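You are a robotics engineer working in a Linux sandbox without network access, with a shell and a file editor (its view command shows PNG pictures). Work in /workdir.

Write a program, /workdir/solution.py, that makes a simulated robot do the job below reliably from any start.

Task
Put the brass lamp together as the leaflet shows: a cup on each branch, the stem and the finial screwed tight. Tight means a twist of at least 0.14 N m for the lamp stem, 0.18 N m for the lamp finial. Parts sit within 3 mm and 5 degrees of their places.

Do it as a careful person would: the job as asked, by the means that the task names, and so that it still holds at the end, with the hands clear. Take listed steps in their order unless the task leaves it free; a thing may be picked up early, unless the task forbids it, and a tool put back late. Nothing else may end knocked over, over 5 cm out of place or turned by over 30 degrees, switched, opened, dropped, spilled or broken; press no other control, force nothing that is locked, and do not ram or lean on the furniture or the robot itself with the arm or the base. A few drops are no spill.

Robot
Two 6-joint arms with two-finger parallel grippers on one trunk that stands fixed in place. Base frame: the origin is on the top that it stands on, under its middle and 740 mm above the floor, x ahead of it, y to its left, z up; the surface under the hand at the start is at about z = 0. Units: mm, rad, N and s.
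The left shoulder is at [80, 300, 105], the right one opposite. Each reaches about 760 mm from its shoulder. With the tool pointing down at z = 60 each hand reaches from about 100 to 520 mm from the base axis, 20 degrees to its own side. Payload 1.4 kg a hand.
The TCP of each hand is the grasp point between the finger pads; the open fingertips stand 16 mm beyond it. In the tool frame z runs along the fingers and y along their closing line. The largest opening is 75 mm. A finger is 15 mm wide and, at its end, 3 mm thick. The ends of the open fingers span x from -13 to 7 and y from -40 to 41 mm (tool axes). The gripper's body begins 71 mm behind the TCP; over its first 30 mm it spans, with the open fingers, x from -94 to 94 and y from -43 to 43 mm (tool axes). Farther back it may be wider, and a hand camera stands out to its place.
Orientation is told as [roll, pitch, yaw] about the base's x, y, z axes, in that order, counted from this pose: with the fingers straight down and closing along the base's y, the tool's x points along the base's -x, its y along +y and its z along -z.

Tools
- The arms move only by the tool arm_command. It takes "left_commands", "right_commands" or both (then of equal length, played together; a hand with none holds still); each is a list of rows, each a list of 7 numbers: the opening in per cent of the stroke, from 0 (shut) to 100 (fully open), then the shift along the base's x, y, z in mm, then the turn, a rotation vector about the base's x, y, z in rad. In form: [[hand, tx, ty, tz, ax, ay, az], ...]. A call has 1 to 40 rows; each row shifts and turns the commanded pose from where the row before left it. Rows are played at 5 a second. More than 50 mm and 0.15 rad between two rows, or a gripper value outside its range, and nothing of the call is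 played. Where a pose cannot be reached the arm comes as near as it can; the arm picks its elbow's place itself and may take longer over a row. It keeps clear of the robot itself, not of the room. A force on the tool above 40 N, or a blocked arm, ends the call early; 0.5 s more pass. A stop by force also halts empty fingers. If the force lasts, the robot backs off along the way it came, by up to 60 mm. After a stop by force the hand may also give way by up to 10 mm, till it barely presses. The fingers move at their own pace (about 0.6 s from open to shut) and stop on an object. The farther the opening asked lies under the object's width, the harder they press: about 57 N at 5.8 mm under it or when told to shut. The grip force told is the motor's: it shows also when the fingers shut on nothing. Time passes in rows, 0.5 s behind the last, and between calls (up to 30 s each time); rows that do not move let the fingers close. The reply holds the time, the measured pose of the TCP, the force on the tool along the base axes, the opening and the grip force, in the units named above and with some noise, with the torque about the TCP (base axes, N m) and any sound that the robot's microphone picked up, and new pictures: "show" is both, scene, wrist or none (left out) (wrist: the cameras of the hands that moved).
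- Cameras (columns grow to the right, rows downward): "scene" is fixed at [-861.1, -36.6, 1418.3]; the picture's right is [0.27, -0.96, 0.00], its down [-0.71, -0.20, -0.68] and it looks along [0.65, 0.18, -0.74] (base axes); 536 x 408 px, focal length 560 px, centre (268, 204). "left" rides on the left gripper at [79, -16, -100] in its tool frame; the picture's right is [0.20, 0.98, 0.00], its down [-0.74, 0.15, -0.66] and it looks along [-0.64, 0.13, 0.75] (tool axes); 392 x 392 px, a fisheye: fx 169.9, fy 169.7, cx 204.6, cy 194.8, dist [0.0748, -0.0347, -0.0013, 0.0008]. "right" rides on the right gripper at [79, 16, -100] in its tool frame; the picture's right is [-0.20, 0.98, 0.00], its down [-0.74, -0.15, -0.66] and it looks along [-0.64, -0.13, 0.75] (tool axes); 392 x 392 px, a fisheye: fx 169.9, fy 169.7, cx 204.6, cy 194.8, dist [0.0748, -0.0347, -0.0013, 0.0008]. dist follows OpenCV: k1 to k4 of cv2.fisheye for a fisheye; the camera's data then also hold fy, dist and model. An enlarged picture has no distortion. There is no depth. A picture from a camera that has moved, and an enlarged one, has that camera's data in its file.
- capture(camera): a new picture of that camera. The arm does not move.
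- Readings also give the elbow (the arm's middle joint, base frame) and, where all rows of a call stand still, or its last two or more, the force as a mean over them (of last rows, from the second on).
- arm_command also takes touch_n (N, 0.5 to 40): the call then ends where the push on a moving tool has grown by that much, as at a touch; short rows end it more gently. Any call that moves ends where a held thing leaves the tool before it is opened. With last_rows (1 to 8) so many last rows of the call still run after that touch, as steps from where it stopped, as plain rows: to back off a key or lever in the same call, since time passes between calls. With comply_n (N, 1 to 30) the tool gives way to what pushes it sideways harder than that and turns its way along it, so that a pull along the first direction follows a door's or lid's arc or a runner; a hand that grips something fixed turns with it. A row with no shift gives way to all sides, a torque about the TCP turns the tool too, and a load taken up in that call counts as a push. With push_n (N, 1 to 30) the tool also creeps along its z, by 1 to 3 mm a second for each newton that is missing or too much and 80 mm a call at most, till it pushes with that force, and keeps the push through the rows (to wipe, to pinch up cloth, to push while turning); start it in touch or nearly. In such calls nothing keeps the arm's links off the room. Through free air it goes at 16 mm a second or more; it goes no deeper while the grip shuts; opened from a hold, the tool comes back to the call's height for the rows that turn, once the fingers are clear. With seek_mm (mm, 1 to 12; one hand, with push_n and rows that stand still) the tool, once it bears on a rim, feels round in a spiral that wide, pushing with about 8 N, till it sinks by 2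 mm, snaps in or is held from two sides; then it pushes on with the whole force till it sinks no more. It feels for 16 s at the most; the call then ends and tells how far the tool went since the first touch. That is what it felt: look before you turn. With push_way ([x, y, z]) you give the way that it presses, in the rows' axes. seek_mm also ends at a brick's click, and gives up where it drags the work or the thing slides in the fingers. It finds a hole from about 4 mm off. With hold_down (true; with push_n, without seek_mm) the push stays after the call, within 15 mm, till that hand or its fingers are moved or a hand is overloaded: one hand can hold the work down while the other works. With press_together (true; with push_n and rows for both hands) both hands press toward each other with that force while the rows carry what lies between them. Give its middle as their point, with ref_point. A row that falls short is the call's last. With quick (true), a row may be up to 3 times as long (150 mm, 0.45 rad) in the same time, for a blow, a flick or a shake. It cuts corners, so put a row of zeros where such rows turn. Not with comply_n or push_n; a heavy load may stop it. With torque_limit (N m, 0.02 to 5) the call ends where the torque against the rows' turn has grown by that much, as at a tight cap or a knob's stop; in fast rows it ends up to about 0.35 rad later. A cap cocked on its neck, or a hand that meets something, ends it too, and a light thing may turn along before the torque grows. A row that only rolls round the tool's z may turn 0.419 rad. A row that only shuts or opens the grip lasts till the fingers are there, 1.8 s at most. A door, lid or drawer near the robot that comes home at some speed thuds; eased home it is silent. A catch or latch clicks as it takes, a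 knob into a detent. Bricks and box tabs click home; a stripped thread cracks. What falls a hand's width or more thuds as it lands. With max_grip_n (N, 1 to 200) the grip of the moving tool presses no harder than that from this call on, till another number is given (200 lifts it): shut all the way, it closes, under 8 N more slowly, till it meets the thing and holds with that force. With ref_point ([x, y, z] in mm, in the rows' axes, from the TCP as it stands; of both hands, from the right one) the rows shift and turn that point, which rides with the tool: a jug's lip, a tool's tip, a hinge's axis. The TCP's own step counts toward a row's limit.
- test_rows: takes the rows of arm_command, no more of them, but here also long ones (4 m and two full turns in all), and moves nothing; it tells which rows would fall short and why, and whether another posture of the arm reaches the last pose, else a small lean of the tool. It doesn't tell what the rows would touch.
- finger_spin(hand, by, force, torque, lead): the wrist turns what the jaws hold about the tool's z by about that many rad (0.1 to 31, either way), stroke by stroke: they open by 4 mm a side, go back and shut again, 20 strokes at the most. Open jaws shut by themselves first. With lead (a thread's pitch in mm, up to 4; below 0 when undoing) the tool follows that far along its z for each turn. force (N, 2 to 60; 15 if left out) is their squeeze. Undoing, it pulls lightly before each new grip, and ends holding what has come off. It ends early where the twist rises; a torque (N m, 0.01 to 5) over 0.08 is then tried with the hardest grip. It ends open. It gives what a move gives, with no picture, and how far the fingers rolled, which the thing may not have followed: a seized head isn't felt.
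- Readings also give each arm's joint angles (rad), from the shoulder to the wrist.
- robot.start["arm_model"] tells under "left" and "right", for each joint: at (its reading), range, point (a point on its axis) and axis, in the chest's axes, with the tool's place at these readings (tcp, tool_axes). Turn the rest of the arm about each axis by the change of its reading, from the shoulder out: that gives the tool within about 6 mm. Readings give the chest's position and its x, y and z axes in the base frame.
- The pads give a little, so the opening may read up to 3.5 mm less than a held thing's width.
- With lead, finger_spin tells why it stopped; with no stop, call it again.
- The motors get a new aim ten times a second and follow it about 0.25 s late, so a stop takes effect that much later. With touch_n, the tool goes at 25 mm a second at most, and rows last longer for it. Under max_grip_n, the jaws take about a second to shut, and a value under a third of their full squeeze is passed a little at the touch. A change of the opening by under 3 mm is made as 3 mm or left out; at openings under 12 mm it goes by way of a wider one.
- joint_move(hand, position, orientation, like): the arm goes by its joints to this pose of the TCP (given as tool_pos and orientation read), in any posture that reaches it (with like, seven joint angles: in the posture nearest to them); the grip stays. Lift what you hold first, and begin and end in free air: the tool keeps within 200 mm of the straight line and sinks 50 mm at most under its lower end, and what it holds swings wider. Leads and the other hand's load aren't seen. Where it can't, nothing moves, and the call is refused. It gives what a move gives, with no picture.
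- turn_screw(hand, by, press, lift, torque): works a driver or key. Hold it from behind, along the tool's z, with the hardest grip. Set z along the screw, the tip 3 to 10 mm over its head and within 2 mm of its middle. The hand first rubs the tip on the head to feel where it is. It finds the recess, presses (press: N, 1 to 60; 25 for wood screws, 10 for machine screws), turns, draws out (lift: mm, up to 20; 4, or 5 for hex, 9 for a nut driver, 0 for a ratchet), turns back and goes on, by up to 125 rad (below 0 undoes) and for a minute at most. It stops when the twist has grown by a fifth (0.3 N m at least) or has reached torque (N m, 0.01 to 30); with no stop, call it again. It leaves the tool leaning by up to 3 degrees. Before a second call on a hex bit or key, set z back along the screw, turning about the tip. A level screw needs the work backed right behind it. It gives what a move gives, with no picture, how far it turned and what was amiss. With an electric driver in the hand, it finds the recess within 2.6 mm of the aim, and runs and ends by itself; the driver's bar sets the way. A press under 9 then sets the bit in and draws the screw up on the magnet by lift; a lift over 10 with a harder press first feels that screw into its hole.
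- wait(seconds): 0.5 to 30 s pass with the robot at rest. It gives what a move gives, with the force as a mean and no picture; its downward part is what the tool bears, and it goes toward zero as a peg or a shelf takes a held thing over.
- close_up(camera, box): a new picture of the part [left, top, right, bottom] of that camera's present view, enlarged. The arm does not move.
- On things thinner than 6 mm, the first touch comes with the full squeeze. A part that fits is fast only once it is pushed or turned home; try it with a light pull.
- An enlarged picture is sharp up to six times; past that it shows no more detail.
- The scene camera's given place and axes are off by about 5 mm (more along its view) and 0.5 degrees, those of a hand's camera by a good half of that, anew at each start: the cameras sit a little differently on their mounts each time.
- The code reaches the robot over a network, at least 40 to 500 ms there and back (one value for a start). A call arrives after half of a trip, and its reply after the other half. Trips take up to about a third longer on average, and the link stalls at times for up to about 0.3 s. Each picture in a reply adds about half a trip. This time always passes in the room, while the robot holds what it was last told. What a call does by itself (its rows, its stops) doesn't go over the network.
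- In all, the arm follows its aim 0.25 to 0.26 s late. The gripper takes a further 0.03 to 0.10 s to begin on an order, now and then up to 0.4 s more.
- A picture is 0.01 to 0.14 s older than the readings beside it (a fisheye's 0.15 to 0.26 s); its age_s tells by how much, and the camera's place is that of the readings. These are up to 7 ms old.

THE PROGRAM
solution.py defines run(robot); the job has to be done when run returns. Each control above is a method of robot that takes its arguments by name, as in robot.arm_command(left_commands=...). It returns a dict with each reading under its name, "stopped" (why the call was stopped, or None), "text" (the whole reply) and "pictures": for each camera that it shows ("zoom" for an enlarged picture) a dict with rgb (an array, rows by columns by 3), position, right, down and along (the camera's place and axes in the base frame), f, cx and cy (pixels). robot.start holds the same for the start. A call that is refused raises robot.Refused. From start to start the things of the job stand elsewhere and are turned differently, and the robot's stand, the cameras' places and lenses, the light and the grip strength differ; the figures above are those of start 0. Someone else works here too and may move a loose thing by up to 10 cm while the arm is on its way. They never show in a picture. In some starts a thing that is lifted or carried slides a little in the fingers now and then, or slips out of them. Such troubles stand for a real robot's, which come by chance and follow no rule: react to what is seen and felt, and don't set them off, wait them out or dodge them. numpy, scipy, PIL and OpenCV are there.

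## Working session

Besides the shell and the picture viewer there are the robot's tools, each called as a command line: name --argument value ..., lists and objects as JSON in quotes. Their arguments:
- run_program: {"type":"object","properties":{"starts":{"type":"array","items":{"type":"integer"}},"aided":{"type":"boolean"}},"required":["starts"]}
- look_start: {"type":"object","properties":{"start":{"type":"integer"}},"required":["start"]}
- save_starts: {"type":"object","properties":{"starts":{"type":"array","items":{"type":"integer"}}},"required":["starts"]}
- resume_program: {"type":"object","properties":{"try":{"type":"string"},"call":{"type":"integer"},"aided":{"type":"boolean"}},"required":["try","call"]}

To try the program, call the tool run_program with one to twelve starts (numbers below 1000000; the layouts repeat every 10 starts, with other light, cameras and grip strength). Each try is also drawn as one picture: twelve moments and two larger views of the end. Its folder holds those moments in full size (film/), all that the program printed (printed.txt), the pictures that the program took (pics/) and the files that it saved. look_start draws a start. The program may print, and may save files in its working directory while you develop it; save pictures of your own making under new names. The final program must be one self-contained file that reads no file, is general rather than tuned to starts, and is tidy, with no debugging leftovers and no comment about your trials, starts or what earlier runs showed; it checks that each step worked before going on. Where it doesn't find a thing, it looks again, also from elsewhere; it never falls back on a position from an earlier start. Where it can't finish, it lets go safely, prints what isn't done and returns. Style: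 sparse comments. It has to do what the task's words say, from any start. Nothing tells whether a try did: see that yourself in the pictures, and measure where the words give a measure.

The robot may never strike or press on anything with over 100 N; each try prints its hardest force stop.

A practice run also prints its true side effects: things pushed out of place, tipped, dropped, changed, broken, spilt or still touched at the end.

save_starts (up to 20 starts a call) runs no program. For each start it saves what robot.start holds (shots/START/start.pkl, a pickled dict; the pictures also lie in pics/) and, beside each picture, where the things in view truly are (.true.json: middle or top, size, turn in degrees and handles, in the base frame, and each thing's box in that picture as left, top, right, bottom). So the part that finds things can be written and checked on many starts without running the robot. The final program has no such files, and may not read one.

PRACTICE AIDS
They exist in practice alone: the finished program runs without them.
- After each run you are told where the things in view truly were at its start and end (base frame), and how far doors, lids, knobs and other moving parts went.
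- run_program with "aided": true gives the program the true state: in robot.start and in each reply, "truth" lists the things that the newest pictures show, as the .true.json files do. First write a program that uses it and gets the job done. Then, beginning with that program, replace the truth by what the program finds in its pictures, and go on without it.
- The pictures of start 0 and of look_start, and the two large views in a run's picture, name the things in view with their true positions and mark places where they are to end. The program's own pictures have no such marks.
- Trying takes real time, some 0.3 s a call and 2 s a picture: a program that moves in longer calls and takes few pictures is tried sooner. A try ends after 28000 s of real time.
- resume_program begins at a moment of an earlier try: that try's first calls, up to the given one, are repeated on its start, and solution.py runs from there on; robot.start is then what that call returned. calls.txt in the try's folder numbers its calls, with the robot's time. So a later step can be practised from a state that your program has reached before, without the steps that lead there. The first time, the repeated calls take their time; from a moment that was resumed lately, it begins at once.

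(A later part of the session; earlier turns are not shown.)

View /workdir/view/a.png

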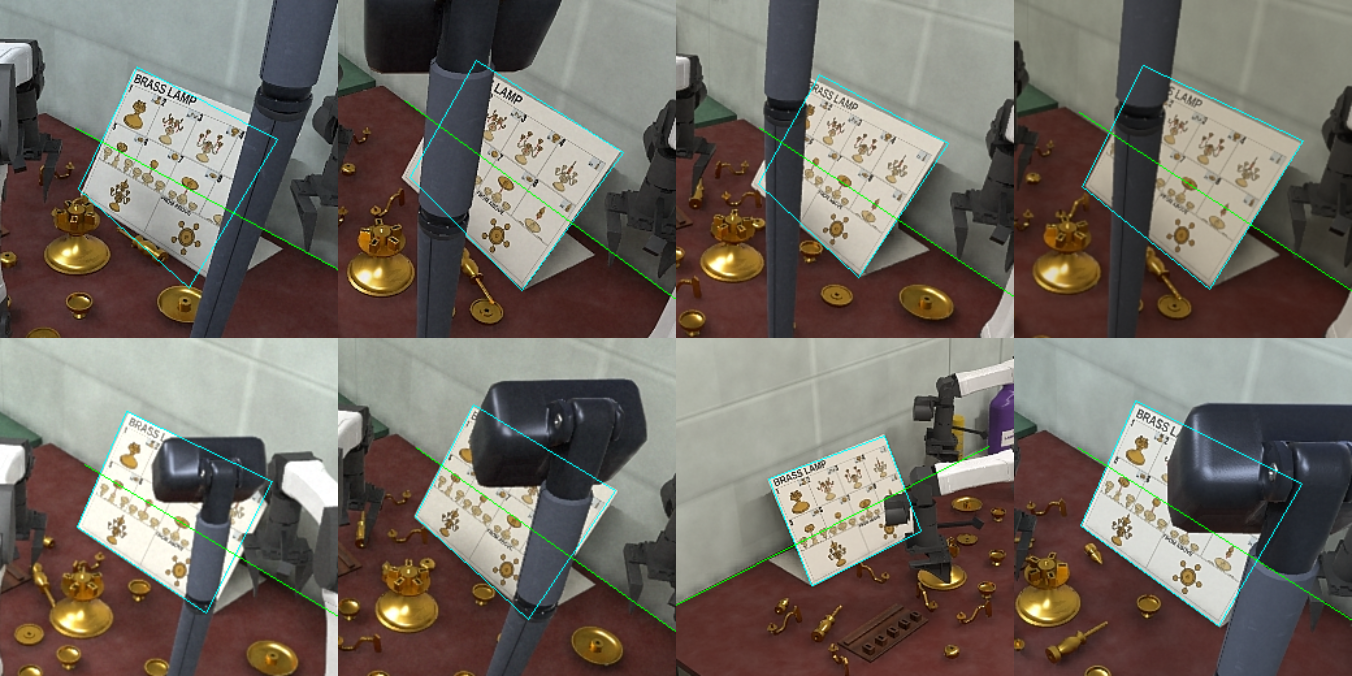

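```bash
cd /workdir; wc -l src/*.py; cat solution.py
```

```text
   256 src/a_geom.py
    77 src/b_parts.py
   197 src/c_vision.py
   114 src/d_body.py
    80 src/e_belief.py
   179 src/f_arm.py
   277 src/g_world.py
   120 src/h_moves.py
   163 src/i_grasps.py
   253 src/j_handle.py
   172 src/k_plan.py
   370 src/l_find.py
   223 src/m_main.py
  2481 total
import sys;sys.path.insert(0,'/workdir/dev')
import harness as H
from harness import *
H.PROBE[0]=1
run=guarded(H.full)
```

```bash
cd /workdir; cat src/a_geom.py src/b_parts.py src/d_body.py src/e_belief.py
```

```text
"""Assembles the brass lamp: branches, cups, stem, drip dish, spacer, bowl, finial."""
import cv2
import numpy as np
from scipy.optimize import least_squares, linear_sum_assignment
from scipy.sparse.csgraph import dijkstra
from scipy.spatial import ConvexHull, cKDTree
from scipy.spatial.distance import cdist
from scipy.spatial.transform import Rotation

DEG = np.pi / 180
EX, EY, EZ = np.eye(3)


# ---------------------------------------------------------------- poses

def rot(vector):
    return cv2.Rodrigues(np.asarray(vector, float))[0]


def rotvec(matrix):
    return Rotation.from_matrix(matrix[:3, :3]).as_rotvec()


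def rx(a):
    c, s = np.cos(a), np.sin(a)
    return np.array([[1, 0, 0], [0, c, -s], [0, s, c]])


def ry(a):
    c, s = np.cos(a), np.sin(a)
    return np.array([[c, 0, s], [0, 1, 0], [-s, 0, c]])


def rz(a):
    c, s = np.cos(a), np.sin(a)
    return np.array([[c, -s, 0], [s, c, 0], [0, 0, 1]])


def pose(R=None, p=(0, 0, 0)):
    T = np.eye(4)
    if R is not None:
        T[:3, :3] = R
    T[:3, 3] = p
    return T


def shift(x=0., y=0., z=0.):
    return pose(None, (x, y, z))


def inv(T):
    return pose(T[:3, :3].T, -T[:3, :3].T @ T[:3, 3])


def apply(T, points):
    return np.asarray(points, float) @ T[:3, :3].T + T[:3, 3]


def twist(d):
    return pose(rot(d[3:]), d[:3])


def untwist(T):
    return np.r_[T[:3, 3], rotvec(T)]


def skew(v):
    return np.array([[0, -v[2], v[1]], [v[2], 0, -v[0]], [-v[1], v[0], 0]])


def adjoint(T):
    R = T[:3, :3]
    return np.block([[R, skew(T[:3, 3]) @ R], [np.zeros((3, 3)), R]])


def spread(mm, degrees):
    """Covariance of a twist."""
    return np.diag(np.r_[np.broadcast_to(mm, 3), np.broadcast_to(degrees, 3) * DEG] ** 2)


def norm(v):
    return np.linalg.norm(v, axis=-1)


def unit(v):
    v = np.asarray(v, float)
    return v / np.maximum(norm(v), 1e-9)[..., None]


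def wrap(a):
    return (a + np.pi) % (2 * np.pi) - np.pi


def angle(a, b):
    return np.arctan2(norm(np.cross(a, b)), np.dot(a, b))


def swing(a, b):
    """The least rotation that takes direction a to b."""
    return rot(unit(np.cross(a, b)) * angle(a, b))


def heading(v):
    return np.arctan2(v[1], v[0])


# ---------------------------------------------------------------- shapes

SHARP = np.cos(32 * DEG)


class Lathe:
    """A turned solid; the profile (r, z) runs up its outside."""

    def __init__(self, profile, at=(0, 0, 0), step=2.):
        self.profile, self.at = np.array(profile, float), np.array(at, float)
        a, b = self.profile[:-1], self.profile[1:]
        self.normals = unit((b - a)[:, ::-1] * [1, -1])
        edges, flanks = [], []
        closed = np.allclose(a[0], b[-1])
        for k in range(0 if closed else 1, len(a)):
            r, z = a[k]
            if r > .5:
                t = np.linspace(0, 2 * np.pi, max(16, int(step ** -1 * 2 * np.pi * np.ceil(r - .3))), endpoint=False)
                out = np.c_[np.cos(t), np.sin(t), 0 * t]
                faces = [out * n[0] + EZ * n[1] for n in (self.normals[k - 1], self.normals[k])]
                edges.append(np.stack([out * r + EZ * z + self.at, np.cross(EZ, out), *faces], 1))
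        for k in np.flatnonzero(np.abs(self.normals[:, 0]) > .05):
            n = max(1, int(round(norm(b[k] - a[k]) / step)))
            flanks += [np.r_[a[k] + (b[k] - a[k]) * (i + .5) / n, self.normals[k]] for i in range(n)]
        self.edges, self.flanks = np.concatenate(edges), np.array(flanks)

    def outline(self, eye):
        """Points and normals where the line of sight grazes the flanks."""
        e = eye - self.at
        r, z, nr, nz = np.tile(self.flanks, (2, 1)).T
        c = (r - nz * (e[2] - z) / nr) / max(np.hypot(e[0], e[1]), 1e-6)
        t = heading(e) + np.arccos(np.clip(c, -1, 1)) * np.repeat([1, -1], len(self.flanks))
        points = np.c_[r * np.cos(t), r * np.sin(t), z] + self.at
        return points, np.c_[nr * np.cos(t), nr * np.sin(t), nz], np.abs(c) < 1

    def hides(self, eye, points):
        e, d = eye - self.at, points - eye
        (r0, z0), (r1, z1) = self.profile[:-1].T, self.profile[1:].T
        flat = np.abs(z1 - z0) < 1e-3
        dz = np.where(np.abs(d[:, 2:]) < 1e-9, 1e-9, d[:, 2:])
        A, B, C = (d[:, :2] ** 2).sum(1)[:, None], (d[:, :2] @ e[:2])[:, None], e[:2] @ e[:2]
        t = (z0[flat] - e[2]) / dz
        rr = A * t * t + 2 * B * t + C
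        hit = ((t > 0) & (t < 1) & ((rr - r0[flat] ** 2) * (rr - r1[flat] ** 2) < 0)).any(1)
        r0, z0, r1, z1 = r0[~flat], z0[~flat], r1[~flat], z1[~flat]
        k = (r1 - r0) / (z1 - z0)
        u, v = r0 + k * (e[2] - z0), k * dz
        a, b, c = A - v * v + 1e-12, B - u * v, C - u * u
        disc = b * b - a * c
        root = np.sqrt(np.maximum(disc, 0))
        for t in ((-b - root) / a, (-b + root) / a):
            z = e[2] + t * dz
            hit |= ((disc > 0) & (t > 0) & (t < 1) & ((z - z0) * (z - z1) < 0)).any(1)
        return hit

    def triangles(self):
        t = np.linspace(0, 2 * np.pi, 21)
        r, z = self.profile.T[:, :, None]
        grid = np.stack([r * np.cos(t), r * np.sin(t), z + 0 * t], -1) + self.at
        a, b, c, d = grid[:-1, :-1], grid[:-1, 1:], grid[1:, 1:], grid[1:, :-1]
        return np.concatenate([np.stack(f, -2).reshape(-1, 3, 3) for f in ((a, b, c), (a, c, d))])


class Block:
    """A solid with flat faces, given as convex pieces; loops are the outlines of its side faces."""

    def __init__(self, pieces, loops=(), width=0., T=np.eye(4), step=2.):
        faces, edges = [], []
        for piece in pieces:
            piece = np.array(piece, float)
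            if piece.shape[1] == 2:
                piece = np.array([(x, y, z) for x, z in piece for y in (-width / 2, width / 2)])
            hull = ConvexHull(piece := apply(T, piece))
            for corners, plane in zip(piece[hull.simplices], hull.equations):
                turn = np.cross(corners[1] - corners[0], corners[2] - corners[0]) @ plane[:3]
                faces.append(corners if turn > 0 else corners[::-1])
        for loop, w in loops:
            a = np.array([(x, 0, z) for x, z in loop], float)
            along = np.roll(a, -1, 0) - a
            normals = np.cross(EY, unit(along))
            for k in range(len(a)):
                lines = [(a[k] + side * w / 2 * EY, along[k], normals[k], side * EY) for side in (-1, 1)]
                lines.append((a[k] - w / 2 * EY, w * EY, normals[k - 1], normals[k]))
                for start, run, n1, n2 in lines:
                    n = max(1, int(round(norm(run) / step)))
                    edges += [(start + run * (i + .5) / n, unit(run), n1, n2) for i in range(n)]
        self.faces = np.array(faces)
        self.edges = np.array(edges).reshape(-1, 4, 3) @ T[:3, :3].T
        self.edges[:, 0] += T[:3, 3]

    def hides(self, eye, points):
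        f = self.faces - eye
        n = np.cross(f[:, 1] - f[:, 0], f[:, 2] - f[:, 0])
        offset = (n * f[:, 0]).sum(1)
        f, n, offset = f[offset < 0], n[offset < 0], offset[offset < 0]
        d = points - eye
        hit = d @ n.T < offset
        for k in range(3):
            hit &= d @ np.cross(f[:, k], f[:, k - 2]).T <= 0
        return hit.any(1)

    def triangles(self):
        return self.faces


class Shape:
    def __init__(self, *solids):
        self.solids = solids
        self.edges = np.concatenate([s.edges for s in solids])
        self.faces = np.concatenate([s.triangles() for s in solids])
        corners = self.faces.reshape(-1, 3)
        self.hull = corners[ConvexHull(corners).vertices]
        self.middle = (corners.min(0) + corners.max(0)) / 2
        self.radius = norm(corners - self.middle).max()

    def surface(self, gap):
        """Points on the surface, about gap apart."""
        a, b, c = self.faces.transpose(1, 0, 2)
        counts = np.ceil(np.max([norm(b - a), norm(c - b), norm(a - c)], 0) / gap * 1.5 + 1e-6).astype(int)
        points = []
        for n in np.unique(counts):
            weights = np.array([(i, j, n - i - j) for i in range(n + 1) for j in range(n + 1 - i)]) / n
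            points.append((weights @ self.faces[counts == n]).reshape(-1, 3))
        points = np.vstack(points)
        points = points[np.argsort(-norm(points - self.middle))]
        return points[np.unique(np.round(points / gap), axis=0, return_index=True)[1]]

    def hides(self, eye, points):
        hit = np.zeros(len(points), bool)
        d = unit(points - eye)
        near = np.flatnonzero(norm(np.cross(d, self.middle - eye)) < self.radius)
        for solid in self.solids:
            near = near[~hit[near]]
            hit[near] = solid.hides(eye, points[near])
        return hit

    def candidates(self, eye):
        """Edge points, the normals of their sight planes, outward directions, use and contour flags."""
        p, t, n1, n2 = self.edges.transpose(1, 0, 2)
        v = eye - p
        front1, front2 = (n1 * v).sum(1) > 0, (n2 * v).sum(1) > 0
        m, out = unit(np.cross(v, t)), unit(n1 + n2)
        m *= np.where((m * out).sum(1) < 0, -1, 1)[:, None]
        contour = front1 != front2
        rows = [(p, m, out, contour | (front1 & front2 & ((n1 * n2).sum(1) < SHARP)), contour)]
        for solid in self.solids:
            if isinstance(solid, Lathe):
                p, n, ok = solid.outline(eye)
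                rows.append((p, n, n, ok, ok))
        return [np.concatenate(column) for column in zip(*rows)]
# ---------------------------------------------------------------- the parts (mm; z up as assembled)

def box(x0, x1, z0, z1):
    return [(x0, z0), (x1, z0), (x1, z1), (x0, z1)]


DIM = dict(
    foot=[(0, 0), (66, 0), (66, 4.9), (60, 4.9), (60.5, 9), (56.8, 14.5), (39, 24.2), (25, 33), (15.1, 45), (11.5, 54.5),
          (18.9, 58.8), (18.9, 62.8), (12.1, 67), (12.1, 83), (44, 83), (44, 87), (16, 87), (16, 109), (3.55, 109),
          (3.55, 117.9), (2.8, 119), (0, 119)],
    socket=[30, 9.82, 6, 7.25, 3.3, 87, 106.55],
    tab=[(-4.9, 0), (4.9, 0), (6.85, 3.3), (6.85, 41.9), (0, 51.9), (-6.85, 41.9), (-6.85, 3.3)],
    lower=[(6.85, 31.7), (17.3, 35.1), (21.2, 35.6), (25.5, 34.4), (28.2, 32), (40.2, 14.1), (44.3, 10.6), (50.9, 8.2),
           (68.3, 8.2), (73.8, 10.6), (77.8, 14.7), (80, 19.8), (80, 30.9)],
    upper=[(6.85, 39.4), (15.8, 42.5), (21.6, 43.1), (28.9, 41.2), (34.1, 36.6), (46, 19), (48.3, 17.1), (52, 15.5),
           (66.8, 15.5), (70.3, 17.2), (71.8, 19), (72.6, 21), (72.6, 30.9)],
    thick=[5.6],
    peg=[(0, 30.9), (4.8, 30.9), (11, 35), (11, 37.1), (3.55, 37.1), (3.55, 46), (2, 49.2), (0, 49.2)],
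    pegx=[76.3],
    cup=[(0, 14), (4, 14), (4, 0), (11.9, 0), (11.9, 2.9), (7.9, 7), (7.9, 11.1), (18.7, 17.8), (21.7, 22.7), (22.85, 31.9),
         (20.2, 31.9), (20.2, 24.1), (13, 20), (0, 18)],
    dish=[(4.5, 0), (22, 0), (29.2, 1.8), (29.25, 10), (26.65, 10), (25.1, 7), (12.1, 7), (11.1, 10), (4.5, 10), (4.5, 0)],
    spacer=[(4.5, 0), (11, 0), (16, 3.08), (17.95, 7), (17.95, 15), (16, 18.92), (11, 22), (4.5, 22), (4.5, 0)],
    bowl=[(4.45, 0), (19.6, 0), (38, 4.2), (47.9, 13.1), (47.9, 16.1), (45.35, 16.1), (40, 11.4), (33, 7), (11, 4.2), (11, 22.1),
          (4.45, 22.1), (4.45, 0)],
    stem=[(0, 14), (4, 14), (4, 1.5), (5.5, 0), (16, 0), (16, 12.1), (9, 19.1), (14.5, 34.2), (14.5, 52.4), (7.8, 66.6),
          (13.9, 72.6), (13.9, 75.7), (3.6, 75.7), (3.6, 137.8), (2.8, 139.2), (0, 139.2)],
    can=[(0, 0), (28.5, 0), (28.5, 192), (26, 195), (0, 195)],
    finial=[(0, 12), (4, 12), (4, 1.5), (5.5, 0), (13, 0), (13, 14), (8.1, 17.7), (6.9, 22), (12.4, 30), (10.9, 38), (.9, 58), (0, 58)],
)


def build(name, D=DIM):
    if name == 'foot':
        x, a, b, c, d, z0, z1 = D['socket']
        solids = [Lathe(D['foot'], step=3.)]
        for k in range(5):
            T = pose(rz(k * 72 * DEG)) @ pose(rx(90 * DEG), (x, 0, (z0 + z1) / 2))
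            walls = [box(-a, -c, -b, b), box(c, a, -b, b), box(-c, c, -b, -d), box(-c, c, d, b)]
            solids.append(Block(walls, [(box(-a, a, -b, b), z1 - z0), (box(-c, c, -d, d)[::-1], z1 - z0)], z1 - z0, T))
        return Shape(*solids)
    if name == 'branch':
        tab, lower, upper, w = [list(map(tuple, D[k])) for k in ('tab', 'lower', 'upper')] + [D['thick'][0]]
        bar = [[lower[k], lower[k + 1], upper[k + 1], upper[k]] for k in range(len(lower) - 1)]
        loop = tab[:3] + lower + upper[::-1] + tab[3:]
        return Shape(Block([tab] + bar, [(loop, w)], w), Lathe(D['peg'], (D['pegx'][0], 0, 0), 1.5))
    if name == 'rack':
        bars = [(box(-105, 105, 0, 6), 110, 0), (box(-100, 100, 6, 14), 16, 31)]
        bars += [(box(x - 9, x + 9, 6, 26), 24, -32) for x in range(-84, 85, 42)]
        return Shape(*[Block([side], [(side, w)], w, shift(y=y), 4.) for side, w, y in bars])
    return Shape(Lathe(D[name]))


SHAPES = {name: build(name) for name in ('foot', 'branch', 'cup', 'dish', 'spacer', 'bowl', 'stem', 'finial', 'rack', 'can')}


def resting(kind, down, weight):
    """The pose of a part on the table, on the face of its hull that lies this way from its centre of weight."""
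    hull = SHAPES[kind].hull
    faces = ConvexHull(hull).equations
    normal = faces[np.argmax(faces[:, :3] @ down / -(faces[:, :3] @ weight + faces[:, 3])), :3]
    if kind != 'branch':
        normal = np.array([np.hypot(*normal[:2]), 0, normal[2]])
    R = swing(normal, -EZ) if normal[2] < .99 else rx(np.pi)
    return pose(R, np.r_[-(R @ SHAPES[kind].middle)[:2], -(hull @ R[2]).min()])


# how each part may lie about; the first way is upright
RESTS = {kind: [resting(kind, down, np.array(weight)) for down in downs] for kind, weight, downs in (
    ('foot', (0, 0, 30), [-EZ]), ('branch', (36, 0, 25), [-EZ, EY, -EY]), ('cup', (0, 0, 17), [-EZ, EZ, EX]),
    ('dish', (0, 0, 4), [-EZ, EZ]), ('spacer', (0, 0, 11), [-EZ, EX]), ('bowl', (0, 0, 8), [-EZ, EZ]),
    ('stem', (0, 0, 40), [-EZ, EX]), ('finial', (0, 0, 20), [-EZ, EX]),
    ('rack', (0, 0, 4), [-EZ]), ('can', (0, 0, 99), [-EZ]))}
MASS = dict(branch=.05, cup=.12, dish=.12, spacer=.12, bowl=.28, stem=.37, finial=.13)
LEAN = np.array([150., 0, 266])
CAN_BERTH = Shape(Lathe([(0, 0), (54, 0), (54, 200), (0, 200)]))
LEAFLET = Shape(Block([[(0, 0), (150, 266), (170, 0)]], width=420))
# ---------------------------------------------------------------- the robot's build

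SIDES = {'left': 1, 'right': -1}
DOWN = np.diag([-1., 1., -1.])
LOW = np.array([-2.583, -1.536, .53, -1.536, .33, -2.059])
HIGH = np.array([2.583, 2.059, 3.054, 1.536, 2.81, 2.059])
AXES = (2, 1, 1, 1, 0, 2)
ZEROS = np.array([0, 0, 1, 1, 1, 0]) * np.pi / 2
LINKS = np.array([(0, 0, 0), (20, 0, 0), (0, 0, 264), (245, 0, 60), (0, 0, -74), (0, 0, 0)])
TOOL = pose(DOWN, (-44, 0, -166.3))
STROKE = 75.


def chain(base, q):
    """The frames of the six links and the tool, for any array of joint angles."""
    q = np.asarray(q, float) - ZEROS
    c, s, T, frames = np.cos(q), np.sin(q), base, []
    for k, axis in enumerate(AXES):
        step = np.zeros(q.shape[:-1] + (4, 4))
        i, j = (axis + 1) % 3, (axis + 2) % 3
        step[..., axis, axis] = step[..., 3, 3] = 1
        step[..., i, i] = step[..., j, j] = c[..., k]
        step[..., j, i], step[..., i, j], step[..., :3, 3] = s[..., k], -s[..., k], LINKS[k]
        frames.append(T := T @ step)
    return np.stack(frames + [T @ TOOL], -3)


def joint_axes(frames):
    return np.stack([frames[..., k, :3, axis] for k, axis in enumerate(AXES)], -2)


def joint_steps(frames):
    """The turns of the joints that shift the tool by a millimetre along x, y and z."""
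    axes = joint_axes(frames)
    J = np.concatenate([np.cross(axes, frames[..., 6:, :3, 3] - frames[..., :6, :3, 3]) / 1000, axes], -1)
    return np.linalg.solve(J @ np.swapaxes(J, -1, -2) + .015 ** 2 * np.eye(6), J[..., :3]) / 1000


def solve(base, T):
    """Joint angles for any array of tool poses; nan where out of reach."""
    W = inv(base) @ T @ inv(TOOL)
    x, y, z = np.moveaxis(W[..., :3, 3], -1, 0)
    turn = np.arctan2(y, x)
    c, s = np.cos(turn)[..., None], np.sin(turn)[..., None]
    ahead, aside = c * W[..., 0, :3] + s * W[..., 1, :3], c * W[..., 1, :3] - s * W[..., 0, :3]
    pitch = np.arctan2(ahead[..., 2], W[..., 2, 2])
    u, v = np.hypot(x, y) - 20 + 74 * np.sin(pitch), z + 74 * np.cos(pitch)
    forearm = np.hypot(245, 60)
    k = (u * u + v * v - 264 ** 2 - forearm ** 2) / (2 * 264 * forearm)
    bend = np.arccos(np.where(np.abs(k) < 1, k, np.nan))
    q1 = np.arctan2(u, v) - np.arctan2(forearm * np.sin(bend), 264 + forearm * k)
    q2 = bend + np.arctan2(60, 245)
    return np.stack([turn, q1, q2, pitch + np.pi - q1 - q2, np.arccos(np.clip(aside[..., 2], -1, 1)),
                     np.arctan2(aside[..., 0], aside[..., 1])], -1)


def leeway(q):
    """How far the joints are from their stops."""
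    return np.nan_to_num(np.minimum(q - LOW, HIGH - q).min(-1), nan=-9)


def beads(a, b, radius, gap=None):
    """A row of balls (x, y, z, radius) from a to b."""
    n = int(np.ceil(norm(np.subtract(b, a)) / (gap or radius))) + 1
    return np.c_[np.linspace(a, b, n), np.full(n, radius)]


def finger_balls():
    rows = []
    for z in (14.5, 12, 9, 5.5, 1.5, -3, -8, -14, -21, -29, -38, -50):
        r = np.interp(z, (-52, -10, 16), (10.5, 3.3, 1.5))
        back = np.interp(z, (-50, -40, -28, -10, 16), (-92, -53, -37, -20, 2.5))
        y = .04 * (16 - z) + r
        rows.append(beads((7.3 - r, y, z), (min(back + r, 7.3 - r), y, z), r, 1.5 * r + .5))
    return np.vstack(rows)


FINGER = finger_balls()
PALM = np.vstack([beads((-84, y, -71), (-2, y, -71), 12, 14) for y in (-30, -15, 0, 15, 30)]
                 + [beads((-44, 0, -100), (-44, 0, -165), 32, 22), beads((-80, -10, -92), (-80, 10, -92), 16)])
LIMBS = {0: beads((0, 0, -90), (12, 0, 0), 45, 30),
         1: np.vstack([beads((0, 0, 50), (0, 0, 220), 35, 28), beads((0, -14, 264), (0, 14, 264), 44)]),
         2: np.vstack([beads((20, 0, 55), (190, 0, 60), 34, 28), beads((245, -10, 60), (245, 10, 60), 38)]),
         3: np.vstack([beads((50, 0, -74), (66, 0, -74), 37), beads((20, 0, -25), (50, 0, -45), 30)])}
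PLINTH = beads((0, -77, -68), (0, 77, -68), 40, 20)
MAST = np.vstack([beads((0, 0, 10), (-5, 0, 50), 56), beads((-5, 0, 85), (-155, 0, 560), 30, 24), beads((-155, 0, 560), (-155, 0, 720), 40)])


def hand_balls(opening, eye):
    """The fingers, the palm and the camera on its stalk, in the tool's frame."""
    finger = FINGER + [0, opening / 2, 0, 0]
    stalk = np.array([-10, 0, -114, 8]) + np.arange(9)[:, None] / 8 * np.r_[eye + [16, 0, 107], 0]
    stalk[-1, 3] = 17
    return np.vstack([finger, finger * [1, -1, 1, 1], PALM, stalk])


def moved(T, balls):
    """Balls carried by any array of poses."""
    centres = balls[:, :3] @ np.swapaxes(T[..., :3, :3], -1, -2) + T[..., None, :3, 3]
    return np.concatenate([centres, np.broadcast_to(balls[:, 3:], centres.shape[:-1] + (1,))], -1)


class Balls:
    """Balls as something that blocks the view."""

    def __init__(self, balls):
        self.balls = balls

    def hides(self, eye, points):
        c, d = self.balls[:, :3] - eye, points - eye
        length = norm(d)[:, None]
        along = np.clip(unit(d) @ c.T, 0, length)
        miss = (c * c).sum(1) - 2 * along * (unit(d) @ c.T) + along ** 2
        return ((miss < self.balls[:, 3] ** 2) & (along < length) & (norm(c) > self.balls[:, 3] + 12)).any(1)
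# ---------------------------------------------------------------- what is believed about poses

class Belief:
    """One Kalman filter over the poses of things, of the cameras and the arms' errors."""

    def __init__(self):
        self.P, self.members = np.zeros((0, 0)), []

    def add(self, member, cov):
        n = len(self.P)
        self.members.append(member)
        self.P = np.pad(self.P, (0, len(cov)))
        self.P[n:, n:] = cov
        return slice(n, len(self.P))

    def relative(self, a, b):
        """The pose of b in a (None: the table's frame) and its Jacobian."""
        if a is None:
            return b.T, adjoint(inv(b.T)) @ b.jacobian()
        return inv(a.T) @ b.T, adjoint(inv(b.T)) @ (b.jacobian() - a.jacobian())

    def expect(self, a, b):
        T, H = self.relative(a, b)
        return T, H @ self.P @ H.T

    def absorb(self, a, b, best, info, noise):
        """Takes in a fit whose most likely pose, under the expectation widened by noise, is best."""
        total = np.zeros(len(self.P))
        for _ in range(3):
            T, H = self.relative(a, b)
            S = H @ self.P @ H.T + noise
            K = self.P @ H.T @ np.linalg.inv(S)
            step = K @ (untwist(inv(T) @ best) + H @ total) - total
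            total += step
            for member in self.members:
                member.nudge(step[member.index])
        self.P -= K @ (S - np.linalg.inv(np.linalg.inv(S) + info)) @ K.T
        self.P = (self.P + self.P.T) / 2

    def measure(self, a, b, seen, info):
        noise = spread(.02, .02)
        T, S = self.expect(a, b)
        d = np.linalg.solve(np.linalg.inv(S + noise) + info, info @ untwist(inv(T) @ seen))
        self.absorb(a, b, T @ twist(d), info, noise)


class Frame:
    """An uncertain pose, fixed to a parent frame or to the table."""

    def __init__(self, belief, parent, local, cov):
        self.belief, self.parent, self.local = belief, parent, local
        self.index = belief.add(self, cov)

    @property
    def T(self):
        return self.parent.T @ self.local if self.parent else self.local

    def nudge(self, d):
        self.local = self.local @ twist(d)

    def jacobian(self):
        J = self.parent.jacobian() if self.parent else np.zeros((6, len(self.belief.P)))
        J[:, self.index] += adjoint(self.T)
        return J

    def loosen(self, cov):
        self.belief.P[self.index, self.index] += cov

    def reset(self, parent, local, cov):
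        self.parent, self.local = parent, local
        self.belief.P[self.index] = self.belief.P[:, self.index] = 0
        self.loosen(cov)

    def attach(self, parent, cov):
        """Stays where it is, but rides on parent from now on."""
        self.local, H = self.belief.relative(parent, self)
        self.parent, P = parent, self.belief.P
        P[self.index] = H @ P
        P[:, self.index] = P @ H.T
        self.loosen(cov)
```

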